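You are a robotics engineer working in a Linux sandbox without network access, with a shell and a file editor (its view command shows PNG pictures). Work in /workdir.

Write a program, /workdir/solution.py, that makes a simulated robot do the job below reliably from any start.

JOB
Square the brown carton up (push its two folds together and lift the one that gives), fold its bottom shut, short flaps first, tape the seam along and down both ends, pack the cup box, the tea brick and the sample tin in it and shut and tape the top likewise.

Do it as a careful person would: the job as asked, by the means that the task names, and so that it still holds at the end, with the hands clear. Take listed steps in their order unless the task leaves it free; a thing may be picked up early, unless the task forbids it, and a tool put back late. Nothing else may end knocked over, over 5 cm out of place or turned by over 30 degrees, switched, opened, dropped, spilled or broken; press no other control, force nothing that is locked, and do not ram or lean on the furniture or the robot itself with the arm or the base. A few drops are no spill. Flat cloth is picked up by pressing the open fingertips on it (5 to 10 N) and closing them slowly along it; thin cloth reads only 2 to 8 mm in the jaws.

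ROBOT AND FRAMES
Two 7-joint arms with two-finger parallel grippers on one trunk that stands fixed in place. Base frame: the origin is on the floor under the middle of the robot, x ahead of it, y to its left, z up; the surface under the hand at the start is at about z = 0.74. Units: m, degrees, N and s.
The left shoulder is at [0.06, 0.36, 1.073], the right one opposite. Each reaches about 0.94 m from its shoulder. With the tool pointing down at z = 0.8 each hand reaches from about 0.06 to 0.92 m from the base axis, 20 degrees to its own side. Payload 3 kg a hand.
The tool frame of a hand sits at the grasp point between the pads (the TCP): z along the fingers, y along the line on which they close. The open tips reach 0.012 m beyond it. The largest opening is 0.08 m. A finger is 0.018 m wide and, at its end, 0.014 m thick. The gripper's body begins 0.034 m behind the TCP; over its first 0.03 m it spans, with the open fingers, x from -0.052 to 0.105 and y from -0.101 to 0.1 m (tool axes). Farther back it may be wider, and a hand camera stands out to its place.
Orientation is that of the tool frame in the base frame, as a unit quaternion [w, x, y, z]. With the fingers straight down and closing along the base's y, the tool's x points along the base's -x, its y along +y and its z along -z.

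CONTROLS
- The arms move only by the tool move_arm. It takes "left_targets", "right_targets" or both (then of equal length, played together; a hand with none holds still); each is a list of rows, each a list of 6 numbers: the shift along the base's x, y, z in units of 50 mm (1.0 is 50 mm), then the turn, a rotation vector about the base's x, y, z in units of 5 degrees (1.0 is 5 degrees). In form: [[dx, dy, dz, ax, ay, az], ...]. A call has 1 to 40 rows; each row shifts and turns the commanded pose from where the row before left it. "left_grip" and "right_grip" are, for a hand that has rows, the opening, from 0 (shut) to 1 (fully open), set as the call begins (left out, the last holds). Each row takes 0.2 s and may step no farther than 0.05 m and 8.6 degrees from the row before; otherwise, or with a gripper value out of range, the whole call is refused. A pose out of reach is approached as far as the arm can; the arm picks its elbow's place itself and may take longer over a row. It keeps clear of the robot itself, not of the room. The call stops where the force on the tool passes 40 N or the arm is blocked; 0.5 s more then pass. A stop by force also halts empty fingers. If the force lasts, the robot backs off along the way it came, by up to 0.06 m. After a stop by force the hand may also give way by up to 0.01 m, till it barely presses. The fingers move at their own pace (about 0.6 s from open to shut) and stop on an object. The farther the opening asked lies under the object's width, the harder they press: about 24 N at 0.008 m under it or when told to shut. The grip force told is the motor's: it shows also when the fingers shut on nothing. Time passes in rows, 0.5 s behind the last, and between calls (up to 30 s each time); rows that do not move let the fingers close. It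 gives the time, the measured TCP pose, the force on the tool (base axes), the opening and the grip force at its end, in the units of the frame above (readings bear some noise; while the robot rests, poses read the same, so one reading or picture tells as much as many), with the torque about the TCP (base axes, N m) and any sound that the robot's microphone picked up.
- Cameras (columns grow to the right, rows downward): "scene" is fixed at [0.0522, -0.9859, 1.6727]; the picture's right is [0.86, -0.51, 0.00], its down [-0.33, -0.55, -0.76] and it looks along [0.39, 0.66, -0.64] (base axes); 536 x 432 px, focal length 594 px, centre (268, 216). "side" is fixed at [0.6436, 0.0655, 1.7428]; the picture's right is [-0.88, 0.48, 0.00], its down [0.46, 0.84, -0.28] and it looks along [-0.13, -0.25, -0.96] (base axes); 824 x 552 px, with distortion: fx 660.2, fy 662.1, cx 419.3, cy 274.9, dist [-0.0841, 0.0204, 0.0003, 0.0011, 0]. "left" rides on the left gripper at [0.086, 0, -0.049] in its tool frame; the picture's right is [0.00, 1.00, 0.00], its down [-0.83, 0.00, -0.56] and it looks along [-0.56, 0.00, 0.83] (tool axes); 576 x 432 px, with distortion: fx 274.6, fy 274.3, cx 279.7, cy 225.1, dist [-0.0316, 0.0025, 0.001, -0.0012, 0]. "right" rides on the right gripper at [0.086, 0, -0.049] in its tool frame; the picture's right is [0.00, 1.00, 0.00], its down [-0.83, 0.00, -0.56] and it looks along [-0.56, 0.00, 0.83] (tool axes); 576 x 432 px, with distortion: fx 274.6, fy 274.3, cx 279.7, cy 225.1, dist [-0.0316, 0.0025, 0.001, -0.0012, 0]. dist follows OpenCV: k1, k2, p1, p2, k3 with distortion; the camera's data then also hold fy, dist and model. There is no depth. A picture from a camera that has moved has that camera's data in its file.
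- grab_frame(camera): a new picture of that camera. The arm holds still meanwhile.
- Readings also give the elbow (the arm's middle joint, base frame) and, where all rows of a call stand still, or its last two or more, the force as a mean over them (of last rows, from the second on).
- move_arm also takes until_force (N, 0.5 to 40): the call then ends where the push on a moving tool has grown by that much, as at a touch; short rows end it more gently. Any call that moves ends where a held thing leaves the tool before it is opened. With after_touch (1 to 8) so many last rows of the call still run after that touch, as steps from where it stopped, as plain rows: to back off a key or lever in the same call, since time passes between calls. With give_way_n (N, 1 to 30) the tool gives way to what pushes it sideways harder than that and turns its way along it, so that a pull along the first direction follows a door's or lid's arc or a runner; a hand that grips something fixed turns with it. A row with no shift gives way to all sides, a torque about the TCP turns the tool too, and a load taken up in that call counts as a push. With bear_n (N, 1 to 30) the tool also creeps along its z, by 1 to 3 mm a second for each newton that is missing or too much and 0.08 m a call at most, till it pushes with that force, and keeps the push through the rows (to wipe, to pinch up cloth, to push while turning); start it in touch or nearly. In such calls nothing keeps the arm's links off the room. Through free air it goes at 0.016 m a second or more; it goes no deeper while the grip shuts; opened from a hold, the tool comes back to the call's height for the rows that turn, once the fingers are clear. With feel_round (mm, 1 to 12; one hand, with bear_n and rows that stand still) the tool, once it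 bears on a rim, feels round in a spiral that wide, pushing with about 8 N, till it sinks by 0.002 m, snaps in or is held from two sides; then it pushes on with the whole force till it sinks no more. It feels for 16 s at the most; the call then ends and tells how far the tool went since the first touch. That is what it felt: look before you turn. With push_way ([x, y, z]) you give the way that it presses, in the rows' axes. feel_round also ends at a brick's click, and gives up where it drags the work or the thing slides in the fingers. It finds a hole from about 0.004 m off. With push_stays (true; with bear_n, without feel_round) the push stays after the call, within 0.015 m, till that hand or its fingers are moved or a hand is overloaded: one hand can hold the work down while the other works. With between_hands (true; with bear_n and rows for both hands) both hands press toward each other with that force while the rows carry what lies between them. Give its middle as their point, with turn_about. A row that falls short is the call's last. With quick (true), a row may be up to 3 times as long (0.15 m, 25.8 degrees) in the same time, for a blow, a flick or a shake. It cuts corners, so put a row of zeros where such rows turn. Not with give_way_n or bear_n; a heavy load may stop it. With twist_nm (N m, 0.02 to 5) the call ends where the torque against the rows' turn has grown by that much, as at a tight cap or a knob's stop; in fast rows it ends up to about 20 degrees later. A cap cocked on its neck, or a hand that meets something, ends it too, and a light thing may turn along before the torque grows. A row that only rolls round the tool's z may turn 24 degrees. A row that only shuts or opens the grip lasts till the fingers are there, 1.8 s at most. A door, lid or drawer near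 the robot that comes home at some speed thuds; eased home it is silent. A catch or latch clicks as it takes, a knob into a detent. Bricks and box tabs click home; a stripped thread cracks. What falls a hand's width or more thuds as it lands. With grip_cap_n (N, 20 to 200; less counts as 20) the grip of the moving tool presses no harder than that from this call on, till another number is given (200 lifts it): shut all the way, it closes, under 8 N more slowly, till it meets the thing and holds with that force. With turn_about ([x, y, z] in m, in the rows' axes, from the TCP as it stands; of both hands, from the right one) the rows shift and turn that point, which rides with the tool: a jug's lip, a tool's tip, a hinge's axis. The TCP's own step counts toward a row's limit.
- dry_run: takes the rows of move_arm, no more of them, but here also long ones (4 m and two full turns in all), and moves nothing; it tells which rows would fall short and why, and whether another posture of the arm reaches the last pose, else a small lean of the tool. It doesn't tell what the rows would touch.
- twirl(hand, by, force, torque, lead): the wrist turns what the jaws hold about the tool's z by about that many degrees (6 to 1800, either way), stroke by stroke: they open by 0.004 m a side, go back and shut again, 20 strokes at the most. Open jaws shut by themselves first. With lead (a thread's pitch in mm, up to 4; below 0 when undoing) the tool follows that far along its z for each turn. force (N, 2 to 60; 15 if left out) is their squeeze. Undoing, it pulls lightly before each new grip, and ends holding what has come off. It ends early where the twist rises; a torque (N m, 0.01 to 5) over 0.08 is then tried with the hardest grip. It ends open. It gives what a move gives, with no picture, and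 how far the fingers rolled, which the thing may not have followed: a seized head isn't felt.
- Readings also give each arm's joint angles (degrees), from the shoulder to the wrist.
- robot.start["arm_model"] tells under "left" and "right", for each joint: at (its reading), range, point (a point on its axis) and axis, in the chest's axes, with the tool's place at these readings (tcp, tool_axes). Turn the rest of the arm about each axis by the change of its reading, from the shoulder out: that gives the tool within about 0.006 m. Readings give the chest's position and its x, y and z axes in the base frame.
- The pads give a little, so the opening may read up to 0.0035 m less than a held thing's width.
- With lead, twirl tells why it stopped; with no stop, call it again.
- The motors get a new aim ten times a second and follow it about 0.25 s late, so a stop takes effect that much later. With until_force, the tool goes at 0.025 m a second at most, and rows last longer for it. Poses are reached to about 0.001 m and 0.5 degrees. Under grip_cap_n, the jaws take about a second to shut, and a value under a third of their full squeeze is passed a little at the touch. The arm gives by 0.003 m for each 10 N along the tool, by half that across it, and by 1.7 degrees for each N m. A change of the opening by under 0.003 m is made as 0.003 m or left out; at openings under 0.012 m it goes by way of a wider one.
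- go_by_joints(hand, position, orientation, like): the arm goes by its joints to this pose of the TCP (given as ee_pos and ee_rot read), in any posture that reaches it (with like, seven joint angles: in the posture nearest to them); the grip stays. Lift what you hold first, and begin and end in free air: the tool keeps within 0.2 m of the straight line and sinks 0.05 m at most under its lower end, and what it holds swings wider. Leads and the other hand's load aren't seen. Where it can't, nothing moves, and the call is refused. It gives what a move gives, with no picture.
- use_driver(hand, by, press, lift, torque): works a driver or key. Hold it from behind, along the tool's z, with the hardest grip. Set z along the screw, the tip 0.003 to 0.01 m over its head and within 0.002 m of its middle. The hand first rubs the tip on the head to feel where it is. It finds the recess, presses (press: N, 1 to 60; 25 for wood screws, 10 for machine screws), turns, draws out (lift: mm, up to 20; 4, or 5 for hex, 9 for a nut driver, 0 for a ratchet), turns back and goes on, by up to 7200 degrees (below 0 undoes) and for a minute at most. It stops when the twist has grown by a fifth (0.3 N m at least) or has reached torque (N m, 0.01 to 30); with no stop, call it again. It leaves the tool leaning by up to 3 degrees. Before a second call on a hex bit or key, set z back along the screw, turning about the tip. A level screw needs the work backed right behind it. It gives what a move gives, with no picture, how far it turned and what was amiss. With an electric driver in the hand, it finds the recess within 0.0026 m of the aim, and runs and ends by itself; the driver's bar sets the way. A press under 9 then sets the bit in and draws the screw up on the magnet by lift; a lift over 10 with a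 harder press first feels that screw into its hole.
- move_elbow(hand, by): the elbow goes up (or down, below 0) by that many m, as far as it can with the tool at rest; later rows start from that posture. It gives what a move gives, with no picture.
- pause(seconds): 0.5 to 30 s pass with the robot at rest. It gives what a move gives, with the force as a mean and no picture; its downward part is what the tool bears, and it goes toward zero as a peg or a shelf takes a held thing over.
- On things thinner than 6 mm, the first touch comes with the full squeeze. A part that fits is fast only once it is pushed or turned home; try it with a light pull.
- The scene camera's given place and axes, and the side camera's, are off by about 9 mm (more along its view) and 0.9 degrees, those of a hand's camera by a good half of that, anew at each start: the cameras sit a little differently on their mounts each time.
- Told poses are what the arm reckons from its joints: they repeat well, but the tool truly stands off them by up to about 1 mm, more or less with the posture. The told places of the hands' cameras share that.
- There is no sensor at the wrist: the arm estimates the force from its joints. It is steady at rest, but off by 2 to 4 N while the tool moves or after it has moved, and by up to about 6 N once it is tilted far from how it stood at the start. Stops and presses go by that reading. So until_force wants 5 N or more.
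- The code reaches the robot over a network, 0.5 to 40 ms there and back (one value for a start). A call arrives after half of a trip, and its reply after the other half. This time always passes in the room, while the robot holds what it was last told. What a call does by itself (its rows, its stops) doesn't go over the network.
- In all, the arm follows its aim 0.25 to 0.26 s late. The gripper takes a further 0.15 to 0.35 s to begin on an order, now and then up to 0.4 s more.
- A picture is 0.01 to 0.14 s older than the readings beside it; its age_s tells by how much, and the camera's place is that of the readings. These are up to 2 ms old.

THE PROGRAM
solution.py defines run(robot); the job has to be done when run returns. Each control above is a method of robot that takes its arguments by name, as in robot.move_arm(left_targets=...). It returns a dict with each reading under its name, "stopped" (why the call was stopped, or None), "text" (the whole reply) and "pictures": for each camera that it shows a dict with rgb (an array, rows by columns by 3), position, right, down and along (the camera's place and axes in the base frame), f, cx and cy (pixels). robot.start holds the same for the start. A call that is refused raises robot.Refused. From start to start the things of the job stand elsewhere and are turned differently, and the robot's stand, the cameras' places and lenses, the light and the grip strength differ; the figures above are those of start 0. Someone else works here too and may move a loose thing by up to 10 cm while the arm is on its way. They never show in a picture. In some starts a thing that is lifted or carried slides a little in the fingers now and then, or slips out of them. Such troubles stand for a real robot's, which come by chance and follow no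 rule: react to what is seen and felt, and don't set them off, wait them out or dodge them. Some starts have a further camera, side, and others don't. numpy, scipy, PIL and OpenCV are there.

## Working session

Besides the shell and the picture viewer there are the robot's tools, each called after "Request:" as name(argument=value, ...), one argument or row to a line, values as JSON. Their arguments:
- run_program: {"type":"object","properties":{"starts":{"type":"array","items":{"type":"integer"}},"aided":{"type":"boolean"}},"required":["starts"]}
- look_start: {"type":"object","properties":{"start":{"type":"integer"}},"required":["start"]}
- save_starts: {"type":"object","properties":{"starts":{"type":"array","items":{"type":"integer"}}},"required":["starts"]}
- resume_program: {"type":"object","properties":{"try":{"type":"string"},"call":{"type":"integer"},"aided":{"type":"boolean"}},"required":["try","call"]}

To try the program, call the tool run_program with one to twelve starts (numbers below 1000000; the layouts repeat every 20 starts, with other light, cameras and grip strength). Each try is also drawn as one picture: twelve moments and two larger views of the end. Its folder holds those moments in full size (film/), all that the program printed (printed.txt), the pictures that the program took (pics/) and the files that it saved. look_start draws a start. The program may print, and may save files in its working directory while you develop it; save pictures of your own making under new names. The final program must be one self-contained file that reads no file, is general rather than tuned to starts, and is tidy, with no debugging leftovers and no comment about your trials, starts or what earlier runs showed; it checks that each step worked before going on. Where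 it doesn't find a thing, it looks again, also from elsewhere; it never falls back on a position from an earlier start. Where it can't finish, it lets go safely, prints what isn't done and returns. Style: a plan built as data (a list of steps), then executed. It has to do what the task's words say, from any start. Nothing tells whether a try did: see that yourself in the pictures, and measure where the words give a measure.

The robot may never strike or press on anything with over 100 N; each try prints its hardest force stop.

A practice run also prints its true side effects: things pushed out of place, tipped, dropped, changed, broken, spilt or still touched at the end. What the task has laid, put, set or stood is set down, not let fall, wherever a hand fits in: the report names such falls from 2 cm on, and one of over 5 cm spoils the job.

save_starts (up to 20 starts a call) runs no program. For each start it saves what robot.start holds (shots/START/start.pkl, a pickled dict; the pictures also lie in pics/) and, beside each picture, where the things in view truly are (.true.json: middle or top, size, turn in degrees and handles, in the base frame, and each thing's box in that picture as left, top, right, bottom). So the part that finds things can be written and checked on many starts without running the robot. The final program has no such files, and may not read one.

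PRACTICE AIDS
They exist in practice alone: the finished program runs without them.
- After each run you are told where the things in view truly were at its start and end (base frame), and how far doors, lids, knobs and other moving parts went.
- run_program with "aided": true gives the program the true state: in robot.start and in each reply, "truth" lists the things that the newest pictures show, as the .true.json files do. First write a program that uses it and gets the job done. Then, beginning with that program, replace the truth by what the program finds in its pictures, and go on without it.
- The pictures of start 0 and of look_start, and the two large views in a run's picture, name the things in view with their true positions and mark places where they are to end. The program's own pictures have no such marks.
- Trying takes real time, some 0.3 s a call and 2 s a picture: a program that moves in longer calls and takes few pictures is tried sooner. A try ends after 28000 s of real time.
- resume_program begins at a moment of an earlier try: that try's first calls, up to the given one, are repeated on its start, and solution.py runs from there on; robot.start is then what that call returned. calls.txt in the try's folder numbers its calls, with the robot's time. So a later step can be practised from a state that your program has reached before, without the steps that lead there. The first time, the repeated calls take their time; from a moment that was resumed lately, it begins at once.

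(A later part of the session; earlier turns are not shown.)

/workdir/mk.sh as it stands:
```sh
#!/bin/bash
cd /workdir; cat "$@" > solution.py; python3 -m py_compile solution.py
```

```bash
cd /workdir && for s in 88 92 90; do echo == $s; grep -v '^   \.' runs/082_start$s/log.txt | sed -n '/STEP 9/,$p' | grep -v 'SEE carton\|locate\|SEE tape' | cut -c1-130; done; ls runs/082_start91/pics | tail -12
```

```text
== 88
STEP 9 tape the bottom call 108 t=204
  CHECK took it 0 call 117
  CHECK drop False 0.74 [ 0.544 -0.296  1.07 ]
  SEE search 0.618 -0.459 yaw -0 roll 0 q0.00 ([0.723, -0.268, 0.767], -67.0, 176) call 140
  FAILED the tape gun was not found
  SEE search 0.717 -0.379 yaw 277 roll -90 q0.42 ([0.723, -0.268, 0.767], -67.0, 176) call 159
  CHECK do tip_gun_over
  CHECK do drag_gun
  SEE search 0.831 -0.375 yaw 295 roll 180 q0.74 ([0.723, -0.268, 0.767], -67.0, 176) call 181
  CHECK do drag_gun
  SEE search 0.782 -0.422 yaw 294 roll 180 q0.75 ([0.677, -0.312, 0.767], -67.0, 176) call 202
  CHECK do carry_gun_home
  SEE search 0.655 -0.487 yaw 340 roll 0 q0.72 ([0.539, -0.389, 0.769], -20.0, 0) call 229
  CHECK took it 1 call 239
  CHECK drop True 0.76 [ 0.458 -0.434  1.044]
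  SEE search 0.661 -0.172 yaw 146 roll 0 q0.84 ([0.749, -0.296, 0.769], 147.0, 0) call 263
  CHECK do drag_gun
  SEE search 0.614 -0.215 yaw 148 roll 0 q0.76 ([0.708, -0.333, 0.769], 148.0, 0) call 284
  CHECK do carry_gun_home
  SEE search 0.621 -0.463 yaw 0 roll 0 q0.72 ([0.478, -0.412, 0.769], 0.0, 0) call 311
  CHECK took it 2 call 321
  CHECK drop True 0.51 [ 0.439 -0.408  1.093]
  SEE search 0.549 -0.396 yaw 170 roll -90 q0.74 ([0.66, -0.416, 0.789], 170.0, 90) call 344
  CHECK do tip_gun_over
  CHECK do drag_gun
  SEE search 0.548 -0.410 yaw 175 roll -90 q0.71 ([0.661, -0.421, 0.789], 175.0, 90) call 365
  CHECK do tip_gun_over
  CHECK do drag_gun
  SEE search 0.548 -0.422 yaw 178 roll -90 q0.83 ([0.661, -0.425, 0.789], 178.0, 90) call 386
  CHECK do tip_gun_over
  CHECK do drag_gun
  SEE search 0.549 -0.435 yaw 182 roll -90 q0.80 ([0.662, -0.429, 0.789], -177.0, 90) call 409
  CHECK do tip_gun_over
  CHECK do drag_gun
  FAILED the hand has no room at the tape gun
  SEE search 0.549 -0.435 yaw 183 roll -90 q0.61 ([0.662, -0.429, 0.789], -177.0, 90) call 431
  CHECK do tip_gun_over
  CHECK do drag_gun
  SEE search 0.552 -0.448 yaw 187 roll -90 q0.85 ([0.664, -0.433, 0.789], -173.0, 90) call 452
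  CHECK do tip_gun_over
  CHECK do drag_gun
  SEE search 0.554 -0.459 yaw 191 roll -90 q0.77 ([0.666, -0.437, 0.789], -169.0, 90) call 474
  CHECK do tip_gun_over
  CHECK do drag_gun
  FAILED the hand has no room at the tape gun
  SEE search 0.555 -0.461 yaw 192 roll -90 q0.69 ([0.666, -0.437, 0.789], -169.0, 90) call 496
  CHECK do tip_gun_over
  CHECK do drag_gun
  FAILED the hand has no room at the tape gun
  SEE search 0.556 -0.460 yaw 192 roll -90 q0.86 ([0.666, -0.437, 0.789], -169.0, 90) call 518
  CHECK do tip_gun_over
  CHECK do drag_gun
  SEE search 0.560 -0.471 yaw 196 roll -90 q0.78 ([0.669, -0.439, 0.789], -164.0, 90) call 540
  CHECK do tip_gun_over
  CHECK do drag_gun
  SEE search 0.563 -0.484 yaw 201 roll -90 q0.77 ([0.67, -0.443, 0.789], -160.0, 90) call 561
  CHECK do tip_gun_over
  CHECK do drag_gun
  SEE search 0.472 -0.419 yaw 214 roll 0 q0.76 ([0.619, -0.382, 0.769], -146.0, 0) call 582
  CHECK do carry_gun_home
  SEE search 0.652 -0.465 yaw 343 roll 0 q0.77 ([0.531, -0.375, 0.769], -17.0, 0) call 611
  CHECK took it 3 call 620
  CHECK drop True 0.38 [ 0.43  -0.395  1.074]
  SEE search 0.479 -0.208 yaw 194 roll 0 q0.69 ([0.629, -0.223, 0.769], -166.0, 0) call 643
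  CHECK do drag_gun
  SEE search 0.432 -0.253 yaw 192 roll 0 q0.75 ([0.582, -0.273, 0.769], -167.0, 0) call 664
  CHECK do carry_gun_home
  SEE search 0.651 -0.462 yaw 346 roll 0 q0.77 ([0.526, -0.377, 0.769], -14.0, 0) call 690
  CHECK took it 4 call 700
  CHECK drop True 0.53 [ 0.441 -0.411  1.088]
  SEE search 0.476 -0.240 yaw 192 roll 0 q0.66 ([0.626, -0.261, 0.769], -168.0, 0) call 723
  CHECK do drag_gun
  SEE search 0.429 -0.239 yaw 192 roll 0 q0.75 ([0.579, -0.261, 0.769], -168.0, 0) call 744
  CHECK do carry_gun_home
  SEE search 0.649 -0.466 yaw 343 roll 0 q0.77 ([0.527, -0.376, 0.769], -16.0, 0) call 772
  CHECK took it 5 call 781
END call 786 1338.8 bbf=50 fbf=49 lbf=90 rbf=90 rw=87
== 92
STEP 9 tape the bottom call 162 t=302
  CHECK took it 0 call 171
  CHECK drop False 0.43 [ 0.561 -0.369  1.012]
  SEE search 0.587 -0.282 yaw 240 roll 0 q0.64 ([0.699, -0.182, 0.769], -120.0, 0) call 194
  CHECK do drag_gun
  SEE search 0.485 -0.382 yaw 240 roll 0 q0.74 ([0.6, -0.282, 0.769], -120.0, 0) call 215
  CHECK do carry_gun_home
  SEE search 0.717 -0.415 yaw 9 roll 0 q0.80 ([0.568, -0.386, 0.769], 10.0, 0) call 242
  CHECK took it 1 call 251
  CHECK drop False 0.50 [ 0.571 -0.339  1.024]
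  SEE search 0.624 -0.284 yaw 245 roll -90 q0.73 ([0.672, -0.181, 0.789], -115.0, 90) call 275
  CHECK do tip_gun_over
  CHECK do drag_gun
  SEE search 0.639 -0.290 yaw 249 roll -90 q0.78 ([0.678, -0.182, 0.789], -111.0, 90) call 296
  CHECK do tip_gun_over
  CHECK do drag_gun
  SEE search 0.527 -0.304 yaw 259 roll 0 q0.68 ([0.605, -0.172, 0.769], -101.0, 0) call 318
  CHECK do drag_gun
  SEE search 0.578 -0.402 yaw 259 roll 0 q0.71 ([0.655, -0.27, 0.769], -102.0, 0) call 339
  CHECK do carry_gun_home
  SEE search 0.718 -0.415 yaw 8 roll 0 q0.76 ([0.569, -0.381, 0.769], 8.0, 0) call 366
  CHECK took it 2 call 376
  CHECK drop True 0.24 [ 0.434 -0.384  1.091]
  SEE search 0.416 -0.261 yaw 233 roll 0 q0.66 ([0.542, -0.179, 0.769], -128.0, 0) call 399
  CHECK do drag_gun
  SEE search 0.457 -0.353 yaw 232 roll 0 q0.69 ([0.585, -0.27, 0.769], -128.0, 0) call 420
  CHECK do drag_gun
  SEE search 0.459 -0.399 yaw 231 roll 0 q0.75 ([0.587, -0.318, 0.769], -128.0, 0) call 441
  CHECK do carry_gun_home
  SEE search 0.720 -0.413 yaw 9 roll 0 q0.79 ([0.571, -0.382, 0.769], 9.0, 0) call 469
  CHECK took it 3 call 478
  CHECK drop True 0.79 [ 0.521 -0.445  1.025]
  SEE search 0.444 -0.412 yaw 157 roll -90 q0.64 ([0.549, -0.455, 0.789], 157.0, 90) call 501
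  CHECK do tip_gun_over
  CHECK do drag_gun
  SEE search 0.441 -0.424 yaw 162 roll -90 q0.73 ([0.548, -0.459, 0.789], 162.0, 90) call 522
  CHECK do tip_gun_over
  CHECK do drag_gun
  SEE search 0.438 -0.436 yaw 166 roll -90 q0.69 ([0.548, -0.463, 0.789], 166.0, 90) call 544
  CHECK do tip_gun_over
  CHECK do drag_gun
  SEE search 0.436 -0.449 yaw 171 roll -90 q0.66 ([0.548, -0.467, 0.789], 170.0, 90) call 565
  CHECK do tip_gun_over
  CHECK do drag_gun
  FAILED the hand has no room at the tape gun
  SEE search 0.437 -0.448 yaw 170 roll -90 q0.76 ([0.549, -0.467, 0.789], 171.0, 90) call 587
  CHECK do tip_gun_over
  CHECK do drag_gun
  FAILED the hand has no room at the tape gun
  SEE search 0.436 -0.450 yaw 171 roll -90 q0.68 ([0.549, -0.466, 0.789], 171.0, 90) call 610
  CHECK do tip_gun_over
  CHECK do drag_gun
  FAILED the hand has no room at the tape gun
  SEE search 0.437 -0.450 yaw 171 roll -90 q0.66 ([0.549, -0.466, 0.789], 171.0, 90) call 632
  CHECK do tip_gun_over
  CHECK do drag_gun
  SEE search 0.437 -0.461 yaw 175 roll -90 q0.73 ([0.55, -0.47, 0.789], 176.0, 90) call 653
  CHECK do tip_gun_over
  CHECK do drag_gun
  SEE search 0.437 -0.475 yaw 180 roll -90 q0.65 ([0.551, -0.474, 0.789], 180.0, 90) call 675
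  CHECK do tip_gun_over
  CHECK do drag_gun
  FAILED the hand has no room at the tape gun
  SEE search 0.436 -0.477 yaw 181 roll -90 q0.65 ([0.551, -0.474, 0.789], -180.0, 90) call 698
  CHECK do tip_gun_over
  CHECK do drag_gun
  SEE search 0.375 -0.373 yaw 196 roll 0 q0.72 ([0.527, -0.384, 0.769], -163.0, 0) call 719
  CHECK do carry_gun_home
  SEE search 0.685 -0.415 yaw 23 roll 0 q0.78 ([0.535, -0.423, 0.769], 24.0, 0) call 746
  CHECK took it 4 call 755
  CHECK drop True 0.19 [ 0.426 -0.379  1.097]
  SEE search 0.508 -0.172 yaw 202 roll 0 q0.68 ([0.658, -0.165, 0.769], -157.0, 0) call 778
  CHECK do drag_gun
  SEE search 0.410 -0.221 yaw 202 roll 0 q0.79 ([0.56, -0.216, 0.769], -157.0, 0) call 799
  CHECK do carry_gun_home
  SEE search 0.691 -0.416 yaw 23 roll 0 q0.73 ([0.54, -0.424, 0.769], 24.0, 0) call 825
  CHECK do twist
  CHECK took it 5 call 843
END call 848 1470.8 bbf=49 fbf=50 lbf=90 rbf=90 rw=87
== 90
STEP 9 tape the bottom call 139 t=256
  CHECK took it 0 call 148
  CHECK drop True 0.62 [ 0.477 -0.538  1.072]
  SEE search 0.592 -0.558 yaw 241 roll -90 q0.72 ([0.647, -0.457, 0.789], -120.0, 90) call 171
  CHECK do tip_gun_over
  CHECK do drag_gun
  FAILED the hand has no room at the tape gun
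  SEE search 0.591 -0.555 yaw 241 roll -90 q0.74 ([0.647, -0.456, 0.789], -120.0, 90) call 193
  CHECK do tip_gun_over
  CHECK do drag_gun
  SEE search 0.606 -0.555 yaw 245 roll -90 q0.53 ([0.651, -0.458, 0.789], -116.0, 90) call 216
  CHECK do tip_gun_over
  CHECK do drag_gun
  SEE search 0.616 -0.567 yaw 249 roll -90 q0.75 ([0.656, -0.459, 0.789], -112.0, 90) call 239
  CHECK do tip_gun_over
  CHECK do drag_gun
  SEE search 0.740 -0.614 yaw 273 roll 180 q0.37 ([0.66, -0.459, 0.789], -108.0, 90) call 260
  CHECK do drag_gun
  FAILED the hand has no room at the tape gun
  SEE search 0.625 -0.561 yaw 250 roll -90 q0.56 ([0.661, -0.457, 0.789], -111.0, 90) call 283
  CHECK do tip_gun_over
  CHECK do drag_gun
  SEE search 0.637 -0.569 yaw 255 roll -90 q0.74 ([0.666, -0.457, 0.789], -106.0, 90) call 306
  CHECK do tip_gun_over
  CHECK do drag_gun
  SEE search 0.516 -0.592 yaw 264 roll 0 q0.72 ([0.582, -0.454, 0.769], -96.0, 0) call 327
  CHECK do carry_gun_home
  SEE search 0.669 -0.646 yaw 4 roll 0 q0.91 ([0.524, -0.604, 0.769], 5.0, 0) call 353
  CHECK took it 1 call 362
  CHECK drop True 0.11 [ 0.417 -0.388  1.168]
  SEE search 0.398 -0.294 yaw 239 roll 0 q0.66 ([0.517, -0.198, 0.769], -121.0, 0) call 385
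  CHECK do drag_gun
  SEE search 0.412 -0.305 yaw 243 roll 0 q0.78 ([0.523, -0.203, 0.769], -118.0, 0) call 406
  CHECK do drag_gun
  SEE search 0.424 -0.309 yaw 241 roll 0 q0.64 ([0.539, -0.209, 0.769], -120.0, 0) call 429
  CHECK do drag_gun
  SEE search 0.535 -0.335 yaw 256 roll 0 q0.71 ([0.621, -0.209, 0.769], -104.0, 0) call 450
  CHECK do drag_gun
  SEE search 0.588 -0.386 yaw 257 roll 0 q0.76 ([0.67, -0.258, 0.769], -104.0, 0) call 471
  CHECK do carry_gun_home
  SEE search 0.696 -0.642 yaw 350 roll 0 q0.93 ([0.565, -0.566, 0.769], -10.0, 0) call 499
  CHECK do twist
  CHECK took it 2 call 516
  CHECK drop True 0.34 [ 0.444 -0.456  1.078]
  SEE search 0.369 -0.335 yaw 215 roll 0 q0.64 ([0.517, -0.295, 0.769], -146.0, 0) call 539
  CHECK do carry_gun_home
  SEE search 0.694 -0.641 yaw 350 roll 0 q0.84 ([0.562, -0.565, 0.769], -10.0, 0) call 566
  CHECK took it 3 call 576
  CHECK drop True 0.36 [ 0.447 -0.462  1.076]
  SEE search 0.438 -0.326 yaw 183 roll 0 q0.74 ([0.583, -0.369, 0.769], -176.0, 0) call 600
  CHECK do drag_gun
  SEE search 0.341 -0.327 yaw 184 roll 0 q0.65 ([0.487, -0.368, 0.769], -177.0, 0) call 621
  CHECK do carry_gun_home
  SEE search 0.668 -0.638 yaw 7 roll 0 q0.79 ([0.521, -0.605, 0.769], 7.0, 0) call 648
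  CHECK took it 4 call 658
  CHECK drop False 0.40 [ 0.542 -0.49   1.032]
  SEE search 0.611 -0.395 yaw 262 roll 0 q0.69 ([0.68, -0.26, 0.769], -99.0, 0) call 681
  CHECK do drag_gun
  SEE search 0.559 -0.445 yaw 262 roll 0 q0.70 ([0.631, -0.31, 0.769], -99.0, 0) call 702
  CHECK do carry_gun_home
  SEE search 0.696 -0.642 yaw 350 roll 0 q0.84 ([0.564, -0.567, 0.769], -10.0, 0) call 729
  CHECK took it 5 call 739
END call 744 1329.6 bbf=49 fbf=50 lbf=90 rbf=90 rw=87
538_left.json
538_left.png
539_right.json
539_right.png
541_left.json
541_left.png
542_right.json
542_right.png
544_left.json
544_left.png
545_right.json
545_right.png
```

```bash
cd /workdir && cp src_bak_081/f_steps.py src/f_steps.py && diff -r src src_bak_081 && ./mk.sh src/*.py && wc -l solution.py && grep -c "truth\|open(" solution.py
```

```text
1672 solution.py
0
```

Request:
run_program(
  starts=[100,101,102,103,104,105,106,107,108,109],
)

```text
start 100: the program ran to its end; ended at 745 s after 355 calls; force stops 1, the hardest at 40 N; side effects: cup box was let fall 4 cm into its place; sample tin was let fall 4 cm into its place; picture: runs/083_start100/film.png
truly, at the start (base frame, m): cup box middle [0.471, 0.122, 0.762], turned -135.0 degrees; brown carton inside top [0.504, -0.177, 0.813], turned -171.0 degrees; tea brick middle [0.636, 0.083, 0.753], turned 57.0 degrees; sample tin middle [0.515, -0.01, 0.762], turned -36.0 degrees; leaflet middle [0.804, 0.23, 0.873], turned -90.0 degrees; celadon strainer middle [0.555, 0.295, 0.752], turned 90.0 degrees; bamboo scoop middle [0.623, 0.34, 0.747], turned -90.0 degrees; brown carton left top flap middle [0.557, -0.307, 0.748], turned to 0.0 degrees (shut 90.0, open 0.0); brown carton front top flap middle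 [0.528, -0.316, 0.742], turned to 0.0 degrees (shut 90.0, open 0.0); brown carton left wall middle [0.542, -0.221, 0.748], turned to 2.0 degrees (shut 90.0, open 0.0); small caddy middle [0.473, 0.265, 0.765], turned 90.0 degrees; brown carton back top flap middle [0.39, -0.338, 0.751], turned to 0.0 degrees (shut 90.0, open 0.0); celadon pitcher middle [0.555, 0.39, 0.766], turned -90.0 degrees; brown carton back wall middle [0.375, -0.248, 0.751], turned to 178.0 degrees (shut 90.0, open 0.0); brown carton right top flap middle [0.359, -0.34, 0.744], turned to -0.0 degrees (shut 90.0, open 0.0); red tape gun middle [0.454, -0.548, 0.769], turned 5.0 degrees
truly, at the end (base frame, m): brown carton middle [0.522, -0.097, 0.797], turned -153.0 degrees; cup box middle [0.517, -0.024, 0.769], turned 26.0 degrees; brown carton inside top [0.49, -0.033, 0.748], turned -153.0 degrees; tea brick middle [0.482, -0.039, 0.801], turned 116.0 degrees; sample tin middle [0.436, -0.062, 0.769], turned -112.0 degrees; brown carton right top flap middle [0.428, -0.063, 0.849], turned to 90.0 degrees (shut 90.0, open 0.0); brown carton left top flap middle [0.547, -0.006, 0.849], turned to 90.0 degrees (shut 90.0, open 0.0); brown carton front top flap middle [0.506, -0.065, 0.853], turned to 90.3 degrees (shut 90.0, open 0.0); brown carton back top flap middle [0.468, -0.003, 0.853], turned to 90.3 degrees (shut 90.0, open 0.0); brown carton right wall middle [0.396, -0.08, 0.797], turned to 87.5 degrees (shut 90.0, open 0.0); brown carton left wall middle [0.578, 0.012, 0.797], turned to 87.5 degrees (shut 90.0, open 0.0); brown carton back wall middle [0.452, 0.029, 0.797], turned to 92.5 degrees (shut 90.0, open 0.0); small caddy middle [0.473, 0.265, 0.765], turned 90.0 degrees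; celadon strainer middle [0.555, 0.295, 0.752], turned 90.0 degrees; brown carton left bottom flap middle [0.547, -0.006, 0.745], turned to 89.7 degrees (shut 90.0, open 0.0); leaflet middle [0.804, 0.23, 0.873], turned -90.0 degrees
truly, parts that move: brown carton left top flap turns from 90 (shut) to 0 (open) degrees: 0 at the start, -1.5 to 144.1 on the way, 90 at the end; brown carton front top flap turns from 90 (shut) to 0 (open) degrees: 0 at the start, -97.7 to 90.3 on the way, 90.3 at the end; brown carton left wall turns from 90 (shut) to 0 (open) degrees: 2 at the start, 2 to 135 on the way, 87.5 at the end; brown carton back top flap turns from 90 (shut) to 0 (open) degrees: 0 at the start, -96.7 to 90.3 on the way, 90.3 at the end; brown carton back wall turns from 90 (shut) to 0 (open) degrees: 178 at the start, 45 to 178 on the way, 92.5 at the end; brown carton right top flap turns from 90 (shut) to 0 (open) degrees: -0 at the start, -4.4 to 143.5 on the way, 90 at the end; brown carton back bottom flap turns from 90 (shut) to 0 (open) degrees: 0 at the start, -0.3 to 90.3 on the way, 90 at the end; brown carton right wall turns from 90 (shut) to 0 (open) degrees: 2 at the start, 2 to 135 on the way, 87.5 at the end
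All steps are done.

start 101: the program ran to its end; ended at 677 s after 321 calls; force stops 0; side effects: sample tin was let fall 2 cm into its place; picture: runs/083_start101/film.png
truly, at the start (base frame, m): brown carton middle [0.546, -0.034, 0.742], turned -115.0 degrees; cup box middle [0.459, 0.288, 0.762], turned 7.0 degrees; brown carton inside top [0.501, -0.013, 0.813], turned -115.0 degrees; tea brick middle [0.612, 0.247, 0.753], turned 105.0 degrees; sample tin middle [0.501, 0.175, 0.762], turned 63.0 degrees; small caddy middle [0.573, 0.415, 0.765], turned 90.0 degrees; celadon cup middle [0.495, 0.47, 0.755], turned 90.0 degrees; caddy stopper middle [0.573, 0.49, 0.751], turned 90.0 degrees; brown carton back top flap middle [0.571, -0.2, 0.751], turned to 0.0 degrees (shut 90.0, open 0.0); clay lid rest middle [0.42, 0.425, 0.753], turned 90.0 degrees; brown carton front top flap middle [0.629, -0.073, 0.742], turned to 0.0 degrees (shut 90.0, open 0.0); celadon strainer middle [0.655, 0.445, 0.752], turned 90.0 degrees; brown carton left top flap middle [0.638, -0.044, 0.748], turned to 0.0 degrees (shut 90.0, open 0.0); brown carton back wall middle [0.488, -0.161, 0.751], turned to 178.0 degrees (shut 90.0, open 0.0); brown carton right top flap middle [0.554, -0.225, 0.744], turned to -0.0 degrees (shut 90.0, open 0.0); celadon cup middle [0.495, 0.55, 0.755], turned 90.0 degrees
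truly, at the end (base frame, m): brown carton middle [0.523, -0.097, 0.797], turned -153.0 degrees; cup box middle [0.519, -0.023, 0.769], turned -154.0 degrees; brown carton inside top [0.491, -0.032, 0.748], turned -153.0 degrees; tea brick middle [0.482, -0.039, 0.801], turned 116.0 degrees; sample tin middle [0.434, -0.063, 0.769], turned -31.0 degrees; brown carton right top flap middle [0.428, -0.062, 0.849], turned to 90.0 degrees (shut 90.0, open 0.0); brown carton left top flap middle [0.548, -0.005, 0.849], turned to 90.0 degrees (shut 90.0, open 0.0); brown carton back top flap middle [0.469, -0.003, 0.853], turned to 90.3 degrees (shut 90.0, open 0.0); brown carton front top flap middle [0.507, -0.065, 0.853], turned to 90.3 degrees (shut 90.0, open 0.0); brown carton right wall middle [0.397, -0.079, 0.797], turned to 87.6 degrees (shut 90.0, open 0.0); brown carton left wall middle [0.579, 0.012, 0.797], turned to 87.6 degrees (shut 90.0, open 0.0); brown carton back wall middle [0.453, 0.029, 0.797], turned to 92.4 degrees (shut 90.0, open 0.0); brown carton left bottom flap middle [0.548, -0.005, 0.745], turned to 89.7 degrees (shut 90.0, open 0.0); brown carton back bottom flap middle [0.469, -0.003, 0.742], turned to 90.0 degrees (shut 90.0, open 0.0); brown carton front bottom flap middle [0.507, -0.065, 0.742], turned to 90.0 degrees (shut 90.0, open 0.0); red tape gun middle [0.554, -0.387, 0.769], turned -11.0 degrees
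truly, parts that move: brown carton back top flap turns from 90 (shut) to 0 (open) degrees: 0 at the start, -97.2 to 90.3 on the way, 90.3 at the end; brown carton front top flap turns from 90 (shut) to 0 (open) degrees: 0 at the start, -97.8 to 90.3 on the way, 90.3 at the end; brown carton left top flap turns from 90 (shut) to 0 (open) degrees: 0 at the start, -1.6 to 144.1 on the way, 90 at the end; brown carton back wall turns from 90 (shut) to 0 (open) degrees: 178 at the start, 45 to 178 on the way, 92.4 at the end; brown carton right top flap turns from 90 (shut) to 0 (open) degrees: -0 at the start, -4.1 to 143.5 on the way, 90 at the end; brown carton right bottom flap turns from 90 (shut) to 0 (open) degrees: -0 at the start, -0 to 149.3 on the way, 89.7 at the end; brown carton back bottom flap turns from 90 (shut) to 0 (open) degrees: 0 at the start, -0.1 to 90.3 on the way, 90 at the end; brown carton right wall turns from 90 (shut) to 0 (open) degrees: 2 at the start, 2 to 135 on the way, 87.6 at the end
All steps are done.

start 102: the program ran to its end; ended at 736 s after 353 calls; force stops 0; side effects: cup box was let fall 4 cm into its place; sample tin was let fall 4 cm into its place; picture: runs/083_start102/film.png
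truly, at the start (base frame, m): brown carton middle [0.546, -0.23, 0.742], turned -164.0 degrees; cup box middle [0.606, -0.028, 0.762], turned -166.0 degrees; brown carton inside top [0.533, -0.182, 0.813], turned -164.0 degrees; tea brick middle [0.457, -0.019, 0.753], turned -98.0 degrees; sample tin middle [0.467, 0.098, 0.762], turned 72.0 degrees; brown carton back top flap middle [0.436, -0.355, 0.751], turned to 0.0 degrees (shut 90.0, open 0.0); brown carton front top flap middle [0.571, -0.318, 0.742], turned to 0.0 degrees (shut 90.0, open 0.0); brown carton back wall middle [0.411, -0.267, 0.751], turned to 178.0 degrees (shut 90.0, open 0.0); small caddy middle [0.523, 0.265, 0.765], turned 90.0 degrees; brown carton left top flap middle [0.599, -0.306, 0.748], turned to 0.0 degrees (shut 90.0, open 0.0); brown carton left wall middle [0.575, -0.222, 0.748], turned to 2.0 degrees (shut 90.0, open 0.0); celadon strainer middle [0.605, 0.295, 0.752], turned 90.0 degrees; brown carton back bottom flap middle [0.387, -0.179, 0.751], turned to 0.0 degrees (shut 90.0, open 0.0); red tape gun middle [0.56, -0.545, 0.769], turned 11.0 degrees; celadon cup middle [0.445, 0.32, 0.755], turned 90.0 degrees; brown carton right bottom flap middle [0.359, -0.191, 0.744], turned to -0.0 degrees (shut 90.0, open 0.0)
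truly, at the end (base frame, m): brown carton middle [0.524, -0.096, 0.797], turned -153.0 degrees; cup box middle [0.519, -0.021, 0.769], turned 27.0 degrees; brown carton inside top [0.491, -0.032, 0.748], turned -153.0 degrees; tea brick middle [0.484, -0.036, 0.801], turned -63.0 degrees; sample tin middle [0.44, -0.064, 0.769], turned 10.0 degrees; brown carton right top flap middle [0.429, -0.063, 0.849], turned to 90.0 degrees (shut 90.0, open 0.0); brown carton left top flap middle [0.548, -0.004, 0.849], turned to 90.0 degrees (shut 90.0, open 0.0); brown carton front top flap middle [0.508, -0.064, 0.853], turned to 90.3 degrees (shut 90.0, open 0.0); brown carton back top flap middle [0.47, -0.002, 0.853], turned to 90.3 degrees (shut 90.0, open 0.0); brown carton right wall middle [0.398, -0.08, 0.797], turned to 87.8 degrees (shut 90.0, open 0.0); brown carton left wall middle [0.579, 0.014, 0.797], turned to 87.8 degrees (shut 90.0, open 0.0); brown carton back wall middle [0.453, 0.029, 0.797], turned to 92.2 degrees (shut 90.0, open 0.0); small caddy middle [0.523, 0.265, 0.765], turned 90.0 degrees; celadon strainer middle [0.605, 0.295, 0.752], turned 90.0 degrees; brown carton left bottom flap middle [0.548, -0.004, 0.745], turned to 89.7 degrees (shut 90.0, open 0.0); brown carton front bottom flap middle [0.508, -0.064, 0.742], turned to 90.0 degrees (shut 90.0, open 0.0)
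truly, parts that move: brown carton back top flap turns from 90 (shut) to 0 (open) degrees: 0 at the start, -98 to 90.3 on the way, 90.3 at the end; brown carton front top flap turns from 90 (shut) to 0 (open) degrees: 0 at the start, -98.2 to 90.3 on the way, 90.3 at the end; brown carton back wall turns from 90 (shut) to 0 (open) degrees: 178 at the start, 45 to 178 on the way, 92.2 at the end; brown carton left top flap turns from 90 (shut) to 0 (open) degrees: 0 at the start, -1.5 to 144.2 on the way, 90 at the end; brown carton left wall turns from 90 (shut) to 0 (open) degrees: 2 at the start, 2 to 135 on the way, 87.8 at the end; brown carton back bottom flap turns from 90 (shut) to 0 (open) degrees: 0 at the start, 0 to 90.4 on the way, 90 at the end; brown carton right bottom flap turns from 90 (shut) to 0 (open) degrees: -0 at the start, -0 to 149.7 on the way, 89.7 at the end; brown carton front bottom flap turns from 90 (shut) to 0 (open) degrees: 0 at the start, -0.1 to 90.4 on the way, 90 at the end
All steps are done.

start 103: the program ran to its end; ended at 746 s after 360 calls; force stops 0; side effects: cup box was let fall 4 cm into its place; sample tin was let fall 3 cm into its place; picture: runs/083_start103/film.png
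truly, at the start (base frame, m): brown carton middle [0.537, 0.001, 0.742], turned -110.0 degrees; cup box middle [0.384, 0.186, 0.762], turned 69.0 degrees; brown carton inside top [0.491, 0.018, 0.813], turned -110.0 degrees; tea brick middle [0.489, 0.195, 0.753], turned -63.0 degrees; sample tin middle [0.638, 0.195, 0.762], turned 50.0 degrees; brown carton back top flap middle [0.575, -0.162, 0.751], turned to 0.0 degrees (shut 90.0, open 0.0); brown carton back wall middle [0.489, -0.13, 0.751], turned to 178.0 degrees (shut 90.0, open 0.0); brown carton front top flap middle [0.623, -0.031, 0.742], turned to 0.0 degrees (shut 90.0, open 0.0); clay lid rest middle [0.37, 0.425, 0.753], turned 90.0 degrees; leaflet middle [0.829, -0.107, 0.873], turned -102.0 degrees; brown carton left top flap middle [0.63, -0.001, 0.748], turned to 0.0 degrees (shut 90.0, open 0.0); small caddy middle [0.523, 0.415, 0.765], turned 90.0 degrees; celadon cup middle [0.445, 0.47, 0.755], turned 90.0 degrees; brown carton left wall middle [0.548, 0.029, 0.748], turned to 2.0 degrees (shut 90.0, open 0.0); red tape gun middle [0.487, -0.322, 0.769], turned 5.0 degrees; celadon cup middle [0.37, 0.51, 0.755], turned 90.0 degrees
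truly, at the end (base frame, m): brown carton middle [0.523, -0.088, 0.797], turned -154.0 degrees; cup box middle [0.518, -0.016, 0.769], turned -155.0 degrees; brown carton inside top [0.491, -0.024, 0.748], turned -154.0 degrees; tea brick middle [0.483, -0.027, 0.802], turned -64.0 degrees; sample tin middle [0.437, -0.051, 0.769], turned -12.0 degrees; brown carton right top flap middle [0.429, -0.053, 0.849], turned to 90.0 degrees (shut 90.0, open 0.0); brown carton left top flap middle [0.548, 0.003, 0.849], turned to 90.0 degrees (shut 90.0, open 0.0); brown carton back top flap middle [0.47, 0.006, 0.853], turned to 90.3 degrees (shut 90.0, open 0.0); brown carton front top flap middle [0.507, -0.056, 0.853], turned to 90.3 degrees (shut 90.0, open 0.0); brown carton right wall middle [0.397, -0.071, 0.797], turned to 87.7 degrees (shut 90.0, open 0.0); brown carton left wall middle [0.58, 0.02, 0.797], turned to 87.7 degrees (shut 90.0, open 0.0); brown carton back wall middle [0.454, 0.038, 0.797], turned to 92.3 degrees (shut 90.0, open 0.0); red tape gun middle [0.491, -0.32, 0.769], turned 6.0 degrees; brown carton left bottom flap middle [0.548, 0.003, 0.745], turned to 89.7 degrees (shut 90.0, open 0.0); brown carton back bottom flap middle [0.47, 0.006, 0.742], turned to 90.0 degrees (shut 90.0, open 0.0); brown carton front bottom flap middle [0.507, -0.056, 0.742], turned to 90.0 degrees (shut 90.0, open 0.0)
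truly, parts that move: brown carton back top flap turns from 90 (shut) to 0 (open) degrees: 0 at the start, -97 to 90.3 on the way, 90.3 at the end; brown carton back wall turns from 90 (shut) to 0 (open) degrees: 178 at the start, 45 to 178 on the way, 92.3 at the end; brown carton front top flap turns from 90 (shut) to 0 (open) degrees: 0 at the start, -98.5 to 90.3 on the way, 90.3 at the end; brown carton left top flap turns from 90 (shut) to 0 (open) degrees: 0 at the start, -1.4 to 143.7 on the way, 90 at the end; brown carton left wall turns from 90 (shut) to 0 (open) degrees: 2 at the start, 2 to 135 on the way, 87.7 at the end; brown carton right bottom flap turns from 90 (shut) to 0 (open) degrees: -0 at the start, -0 to 150 on the way, 89.7 at the end; brown carton right wall turns from 90 (shut) to 0 (open) degrees: 2 at the start, 2 to 135 on the way, 87.7 at the end; brown carton back bottom flap turns from 90 (shut) to 0 (open) degrees: 0 at the start, -0.3 to 90.4 on the way, 90 at the end
All steps are done.

start 104: the program ran to its end; ended at 726 s after 348 calls; force stops 1, the hardest at 40 N; side effects: cup box was let fall 4 cm into its place; sample tin was let fall 3 cm into its place; picture: runs/083_start104/film.png
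truly, at the start (base frame, m): brown carton middle [0.436, -0.173, 0.742], turned -62.0 degrees; cup box middle [0.354, 0.088, 0.762], turned -161.0 degrees; brown carton inside top [0.392, -0.196, 0.813], turned -62.0 degrees; tea brick middle [0.478, 0.023, 0.753], turned 61.0 degrees; sample tin middle [0.589, 0.126, 0.762], turned 29.0 degrees; small caddy middle [0.523, 0.265, 0.765], turned 90.0 degrees; celadon strainer middle [0.605, 0.295, 0.752], turned 90.0 degrees; caddy stopper middle [0.523, 0.34, 0.751], turned 90.0 degrees; celadon cup middle [0.445, 0.32, 0.755], turned 90.0 degrees; brown carton back wall middle [0.501, -0.296, 0.751], turned to 178.0 degrees (shut 90.0, open 0.0); clay lid rest middle [0.37, 0.275, 0.753], turned 90.0 degrees; brown carton back bottom flap middle [0.421, -0.339, 0.751], turned to 0.0 degrees (shut 90.0, open 0.0); brown carton back top flap middle [0.582, -0.253, 0.751], turned to 0.0 degrees (shut 90.0, open 0.0); bamboo scoop middle [0.673, 0.34, 0.747], turned -90.0 degrees; celadon pitcher middle [0.605, 0.39, 0.766], turned -90.0 degrees; brown carton right bottom flap middle [0.438, -0.364, 0.744], turned to -0.0 degrees (shut 90.0, open 0.0)
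truly, at the end (base frame, m): brown carton middle [0.523, -0.097, 0.797], turned -153.0 degrees; cup box middle [0.514, -0.023, 0.769], turned 27.0 degrees; brown carton inside top [0.491, -0.033, 0.748], turned -153.0 degrees; tea brick middle [0.485, -0.036, 0.802], turned 117.0 degrees; sample tin middle [0.44, -0.061, 0.769], turned -32.0 degrees; brown carton right top flap middle [0.429, -0.063, 0.849], turned to 90.0 degrees (shut 90.0, open 0.0); brown carton left top flap middle [0.548, -0.005, 0.849], turned to 90.0 degrees (shut 90.0, open 0.0); brown carton front top flap middle [0.507, -0.065, 0.853], turned to 90.3 degrees (shut 90.0, open 0.0); brown carton back top flap middle [0.47, -0.003, 0.853], turned to 90.3 degrees (shut 90.0, open 0.0); brown carton left wall middle [0.58, 0.012, 0.797], turned to 87.7 degrees (shut 90.0, open 0.0); brown carton right wall middle [0.398, -0.08, 0.797], turned to 87.7 degrees (shut 90.0, open 0.0); brown carton back wall middle [0.454, 0.029, 0.797], turned to 92.3 degrees (shut 90.0, open 0.0); small caddy middle [0.523, 0.265, 0.765], turned 90.0 degrees; celadon strainer middle [0.605, 0.295, 0.752], turned 90.0 degrees; brown carton left bottom flap middle [0.548, -0.005, 0.745], turned to 89.7 degrees (shut 90.0, open 0.0); brown carton front bottom flap middle [0.507, -0.065, 0.742], turned to 90.0 degrees (shut 90.0, open 0.0)
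truly, parts that move: brown carton back wall turns from 90 (shut) to 0 (open) degrees: 178 at the start, 45 to 178 on the way, 92.3 at the end; brown carton back bottom flap turns from 90 (shut) to 0 (open) degrees: 0 at the start, -1.4 to 90.4 on the way, 90 at the end; brown carton back top flap turns from 90 (shut) to 0 (open) degrees: 0 at the start, -96.8 to 90.3 on the way, 90.3 at the end; brown carton right bottom flap turns from 90 (shut) to 0 (open) degrees: -0 at the start, -0 to 149.9 on the way, 89.7 at the end; brown carton left bottom flap turns from 90 (shut) to 0 (open) degrees: 0 at the start, 0 to 149.8 on the way, 89.7 at the end; brown carton front bottom flap turns from 90 (shut) to 0 (open) degrees: 0 at the start, 0 to 90.4 on the way, 90 at the end; brown carton left wall turns from 90 (shut) to 0 (open) degrees: 2 at the start, 2 to 135 on the way, 87.7 at the end; brown carton left top flap turns from 90 (shut) to 0 (open) degrees: 0 at the start, -1.5 to 144.1 on the way, 90 at the end
All steps are done.

start 105: the program ran to its end; ended at 815 s after 427 calls; force stops 0; side effects: cup box was let fall 2 cm into its place; sample tin was let fall 3 cm into its place; picture: runs/083_start105/film.png
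truly, at the start (base frame, m): brown carton middle [0.433, 0.02, 0.742], turned -72.0 degrees; cup box middle [0.402, 0.328, 0.762], turned -169.0 degrees; brown carton inside top [0.386, 0.005, 0.813], turned -72.0 degrees; tea brick middle [0.498, 0.201, 0.753], turned -138.0 degrees; sample tin middle [0.643, 0.142, 0.762], turned -63.0 degrees; brown carton back top flap middle [0.563, -0.085, 0.751], turned to 0.0 degrees (shut 90.0, open 0.0); brown carton back wall middle [0.476, -0.113, 0.751], turned to 178.0 degrees (shut 90.0, open 0.0); brown carton front top flap middle [0.52, 0.048, 0.742], turned to 0.0 degrees (shut 90.0, open 0.0); small caddy middle [0.473, 0.415, 0.765], turned 90.0 degrees; brown carton left top flap middle [0.507, 0.076, 0.748], turned to 0.0 degrees (shut 90.0, open 0.0); brown carton left wall middle [0.424, 0.049, 0.748], turned to 2.0 degrees (shut 90.0, open 0.0); celadon strainer middle [0.555, 0.445, 0.752], turned 90.0 degrees; brown carton back bottom flap middle [0.389, -0.141, 0.751], turned to 0.0 degrees (shut 90.0, open 0.0); caddy stopper middle [0.473, 0.49, 0.751], turned 90.0 degrees; brown carton front bottom flap middle [0.346, -0.008, 0.742], turned to 0.0 degrees (shut 90.0, open 0.0); brown carton left bottom flap middle [0.341, 0.022, 0.748], turned to 0.0 degrees (shut 90.0, open 0.0)
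truly, at the end (base frame, m): brown carton middle [0.517, -0.082, 0.797], turned -154.0 degrees; cup box middle [0.512, -0.007, 0.769], turned 26.0 degrees; brown carton inside top [0.485, -0.017, 0.748], turned -154.0 degrees; tea brick middle [0.475, -0.02, 0.801], turned -63.0 degrees; sample tin middle [0.427, -0.049, 0.769], turned -126.0 degrees; brown carton left top flap middle [0.543, 0.01, 0.849], turned to 90.0 degrees (shut 90.0, open 0.0); brown carton right top flap middle [0.423, -0.047, 0.849], turned to 90.0 degrees (shut 90.0, open 0.0); brown carton back top flap middle [0.465, 0.013, 0.853], turned to 90.3 degrees (shut 90.0, open 0.0); brown carton front top flap middle [0.501, -0.05, 0.853], turned to 90.3 degrees (shut 90.0, open 0.0); brown carton left wall middle [0.574, 0.027, 0.797], turned to 88.2 degrees (shut 90.0, open 0.0); brown carton right wall middle [0.392, -0.063, 0.797], turned to 88.2 degrees (shut 90.0, open 0.0); brown carton back wall middle [0.449, 0.045, 0.797], turned to 91.8 degrees (shut 90.0, open 0.0); red tape gun middle [0.477, -0.307, 0.769], turned -5.0 degrees; brown carton left bottom flap middle [0.543, 0.01, 0.745], turned to 89.7 degrees (shut 90.0, open 0.0); brown carton back bottom flap middle [0.465, 0.013, 0.742], turned to 90.0 degrees (shut 90.0, open 0.0); brown carton front bottom flap middle [0.501, -0.05, 0.742], turned to 90.0 degrees (shut 90.0, open 0.0)
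truly, parts that move: brown carton back top flap turns from 90 (shut) to 0 (open) degrees: 0 at the start, -97.8 to 90.3 on the way, 90.3 at the end; brown carton back wall turns from 90 (shut) to 0 (open) degrees: 178 at the start, 45 to 178 on the way, 91.8 at the end; brown carton front top flap turns from 90 (shut) to 0 (open) degrees: 0 at the start, -97.6 to 90.3 on the way, 90.3 at the end; brown carton left top flap turns from 90 (shut) to 0 (open) degrees: 0 at the start, -1.5 to 141.6 on the way, 90 at the end; brown carton left wall turns from 90 (shut) to 0 (open) degrees: 2 at the start, 2 to 135 on the way, 88.2 at the end; brown carton back bottom flap turns from 90 (shut) to 0 (open) degrees: 0 at the start, 0 to 90.3 on the way, 90 at the end; brown carton front bottom flap turns from 90 (shut) to 0 (open) degrees: 0 at the start, 0 to 90.4 on the way, 90 at the end; brown carton left bottom flap turns from 90 (shut) to 0 (open) degrees: 0 at the start, 0 to 150 on the way, 89.7 at the end
make room for the carton: the tea brick slipped out of the fingers
pack the cup box: the cup box slipped out of the fingers
All steps are done.

start 106: the program ran to its end; ended at 728 s after 346 calls; force stops 0; side effects: sample tin was let fall 4 cm into its place; picture: runs/083_start106/film.png
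truly, at the start (base frame, m): brown carton middle [0.387, -0.196, 0.742], turned -69.0 degrees; cup box middle [0.391, 0.145, 0.762], turned -85.0 degrees; brown carton inside top [0.341, -0.214, 0.813], turned -69.0 degrees; tea brick middle [0.484, 0.025, 0.753], turned 131.0 degrees; sample tin middle [0.585, 0.166, 0.762], turned -101.0 degrees; leaflet middle [0.75, -0.264, 0.873], turned -95.0 degrees; brown carton back top flap middle [0.523, -0.293, 0.751], turned to 0.0 degrees (shut 90.0, open 0.0); brown carton back wall middle [0.437, -0.327, 0.751], turned to 178.0 degrees (shut 90.0, open 0.0); brown carton front top flap middle [0.472, -0.163, 0.742], turned to 0.0 degrees (shut 90.0, open 0.0); brown carton left top flap middle [0.457, -0.136, 0.748], turned to 0.0 degrees (shut 90.0, open 0.0); small caddy middle [0.473, 0.265, 0.765], turned 90.0 degrees; brown carton back bottom flap middle [0.352, -0.36, 0.751], turned to 0.0 degrees (shut 90.0, open 0.0); red tape gun middle [0.457, -0.536, 0.769], turned 1.0 degrees; brown carton left wall middle [0.376, -0.168, 0.748], turned to 2.0 degrees (shut 90.0, open 0.0); celadon strainer middle [0.555, 0.295, 0.752], turned 90.0 degrees; leaflet middle [0.804, 0.23, 0.873], turned -90.0 degrees
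truly, at the end (base frame, m): brown carton middle [0.5, -0.096, 0.797], turned -153.0 degrees; cup box middle [0.495, -0.021, 0.769], turned 26.0 degrees; brown carton inside top [0.467, -0.032, 0.748], turned -153.0 degrees; tea brick middle [0.457, -0.037, 0.801], turned 117.0 degrees; sample tin middle [0.411, -0.062, 0.769], turned -163.0 degrees; brown carton right top flap middle [0.405, -0.062, 0.849], turned to 90.0 degrees (shut 90.0, open 0.0); brown carton left top flap middle [0.524, -0.004, 0.849], turned to 90.0 degrees (shut 90.0, open 0.0); brown carton front top flap middle [0.484, -0.064, 0.853], turned to 90.3 degrees (shut 90.0, open 0.0); brown carton back top flap middle [0.446, -0.002, 0.853], turned to 90.3 degrees (shut 90.0, open 0.0); brown carton right wall middle [0.374, -0.079, 0.797], turned to 87.7 degrees (shut 90.0, open 0.0); brown carton left wall middle [0.556, 0.013, 0.797], turned to 87.7 degrees (shut 90.0, open 0.0); brown carton back wall middle [0.43, 0.03, 0.797], turned to 92.3 degrees (shut 90.0, open 0.0); small caddy middle [0.473, 0.265, 0.765], turned 90.0 degrees; celadon strainer middle [0.555, 0.295, 0.752], turned 90.0 degrees; brown carton left bottom flap middle [0.524, -0.004, 0.745], turned to 89.7 degrees (shut 90.0, open 0.0); brown carton front bottom flap middle [0.484, -0.064, 0.742], turned to 90.0 degrees (shut 90.0, open 0.0)
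truly, parts that move: brown carton back top flap turns from 90 (shut) to 0 (open) degrees: 0 at the start, -98 to 90.3 on the way, 90.3 at the end; brown carton back wall turns from 90 (shut) to 0 (open) degrees: 178 at the start, 45 to 178 on the way, 92.3 at the end; brown carton front top flap turns from 90 (shut) to 0 (open) degrees: 0 at the start, -96.7 to 90.3 on the way, 90.3 at the end; brown carton left top flap turns from 90 (shut) to 0 (open) degrees: 0 at the start, -1.3 to 144 on the way, 90 at the end; brown carton back bottom flap turns from 90 (shut) to 0 (open) degrees: 0 at the start, -0.7 to 90.4 on the way, 90 at the end; brown carton left wall turns from 90 (shut) to 0 (open) degrees: 2 at the start, 2 to 135 on the way, 87.7 at the end; brown carton left bottom flap turns from 90 (shut) to 0 (open) degrees: 0 at the start, 0 to 149.1 on the way, 89.7 at the end; brown carton front bottom flap turns from 90 (shut) to 0 (open) degrees: 0 at the start, -0.1 to 90.3 on the way, 90 at the end
All steps are done.

start 107: the program ran to its end; ended at 750 s after 422 calls; force stops 2, the hardest at 42 N; side effects: none; picture: runs/083_start107/film.png
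truly, at the start (base frame, m): brown carton middle [0.553, -0.133, 0.742], turned -88.0 degrees; cup box middle [0.451, 0.045, 0.762], turned 121.0 degrees; brown carton inside top [0.504, -0.135, 0.813], turned -88.0 degrees; tea brick middle [0.56, 0.068, 0.753], turned -93.0 degrees; sample tin middle [0.645, 0.033, 0.762], turned -83.0 degrees; small caddy middle [0.573, 0.265, 0.765], turned 90.0 degrees; clay lid rest middle [0.42, 0.275, 0.753], turned 90.0 degrees; brown carton back wall middle [0.558, -0.273, 0.751], turned to 178.0 degrees (shut 90.0, open 0.0); celadon cup middle [0.495, 0.32, 0.755], turned 90.0 degrees; brown carton right wall middle [0.56, -0.303, 0.744], turned to 2.0 degrees (shut 90.0, open 0.0); brown carton back top flap middle [0.65, -0.27, 0.751], turned to 0.0 degrees (shut 90.0, open 0.0); brown carton back bottom flap middle [0.467, -0.276, 0.751], turned to 0.0 degrees (shut 90.0, open 0.0); caddy stopper middle [0.573, 0.34, 0.751], turned 90.0 degrees; brown carton right top flap middle [0.647, -0.3, 0.744], turned to -0.0 degrees (shut 90.0, open 0.0); brown carton right bottom flap middle [0.472, -0.306, 0.744], turned to -0.0 degrees (shut 90.0, open 0.0); celadon strainer middle [0.655, 0.295, 0.752], turned 90.0 degrees
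truly, at the end (base frame, m): brown carton middle [0.491, -0.379, 0.891], turned 179.0 degrees; cup box middle [0.525, -0.392, 0.774], turned -179.0 degrees; brown carton inside top [0.49, -0.42, 0.814], turned 179.0 degrees; tea brick middle [0.418, -0.148, 0.753], turned -96.0 degrees; sample tin middle [0.427, 0.211, 0.762], turned -53.0 degrees; brown carton front top flap middle [0.492, -0.289, 0.903], turned to -0.9 degrees (shut 90.0, open 0.0); brown carton front bottom flap middle [0.49, -0.43, 0.849], turned to 90.1 degrees (shut 90.0, open 0.0); brown carton right wall middle [0.386, -0.369, 0.82], turned to 87.3 degrees (shut 90.0, open 0.0); brown carton right top flap middle [0.386, -0.283, 0.83], turned to -1.1 degrees (shut 90.0, open 0.0); brown carton right bottom flap middle [0.421, -0.421, 0.812], turned to 89.8 degrees (shut 90.0, open 0.0); brown carton left bottom flap middle [0.554, -0.423, 0.815], turned to 89.8 degrees (shut 90.0, open 0.0); brown carton left wall middle [0.59, -0.371, 0.82], turned to 87.3 degrees (shut 90.0, open 0.0); brown carton left top flap middle [0.591, -0.285, 0.83], turned to -0.0 degrees (shut 90.0, open 0.0); brown carton back bottom flap middle [0.484, -0.421, 0.777], turned to 89.8 degrees (shut 90.0, open 0.0)
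truly, parts that move: brown carton back wall turns from 90 (shut) to 0 (open) degrees: 178 at the start, 45 to 178 on the way, 92.7 at the end; brown carton right wall turns from 90 (shut) to 0 (open) degrees: 2 at the start, 2 to 135 on the way, 87.3 at the end; brown carton back top flap turns from 90 (shut) to 0 (open) degrees: 0 at the start, -116.7 to 1.2 on the way, -17.9 at the end; brown carton back bottom flap turns from 90 (shut) to 0 (open) degrees: 0 at the start, -0.4 to 90.4 on the way, 89.8 at the end; brown carton right top flap turns from 90 (shut) to 0 (open) degrees: -0 at the start, -1.5 to 1.5 on the way, -1.1 at the end; brown carton right bottom flap turns from 90 (shut) to 0 (open) degrees: -0 at the start, -0 to 149.6 on the way, 89.8 at the end; brown carton front bottom flap turns from 90 (shut) to 0 (open) degrees: 0 at the start, -0.1 to 90.3 on the way, 90.1 at the end; brown carton left bottom flap turns from 90 (shut) to 0 (open) degrees: 0 at the start, 0 to 150 on the way, 89.8 at the end
tape the bottom: the tape gun slipped out of the fingers
pack the tea brick: the tea brick slipped out of the fingers
pack the tea brick: the tea brick slipped out of the fingers
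pack the tea brick: stopped in row 5 (left hand): the force on the tool passed its limit at 40 N (the readings are from after the stop); the commanded pose is now the measured one
pack the tea brick: the left hand fell short of its aim
pack the tea brick: stopped in row 5 (left hand): the force on the tool passed its limit at 42 N (the readings are from after the stop); the commanded pose is now the measured one
Not done: pack the tea brick; pack the sample tin; fold the short top flaps; fold the long top flaps; set it for taping the top; tape the top; have the tape gun at its place

start 108: the program ran to its end; ended at 652 s after 309 calls; force stops 0; side effects: cup box was let fall 4 cm into its place; sample tin was let fall 4 cm into its place; picture: runs/083_start108/film.png
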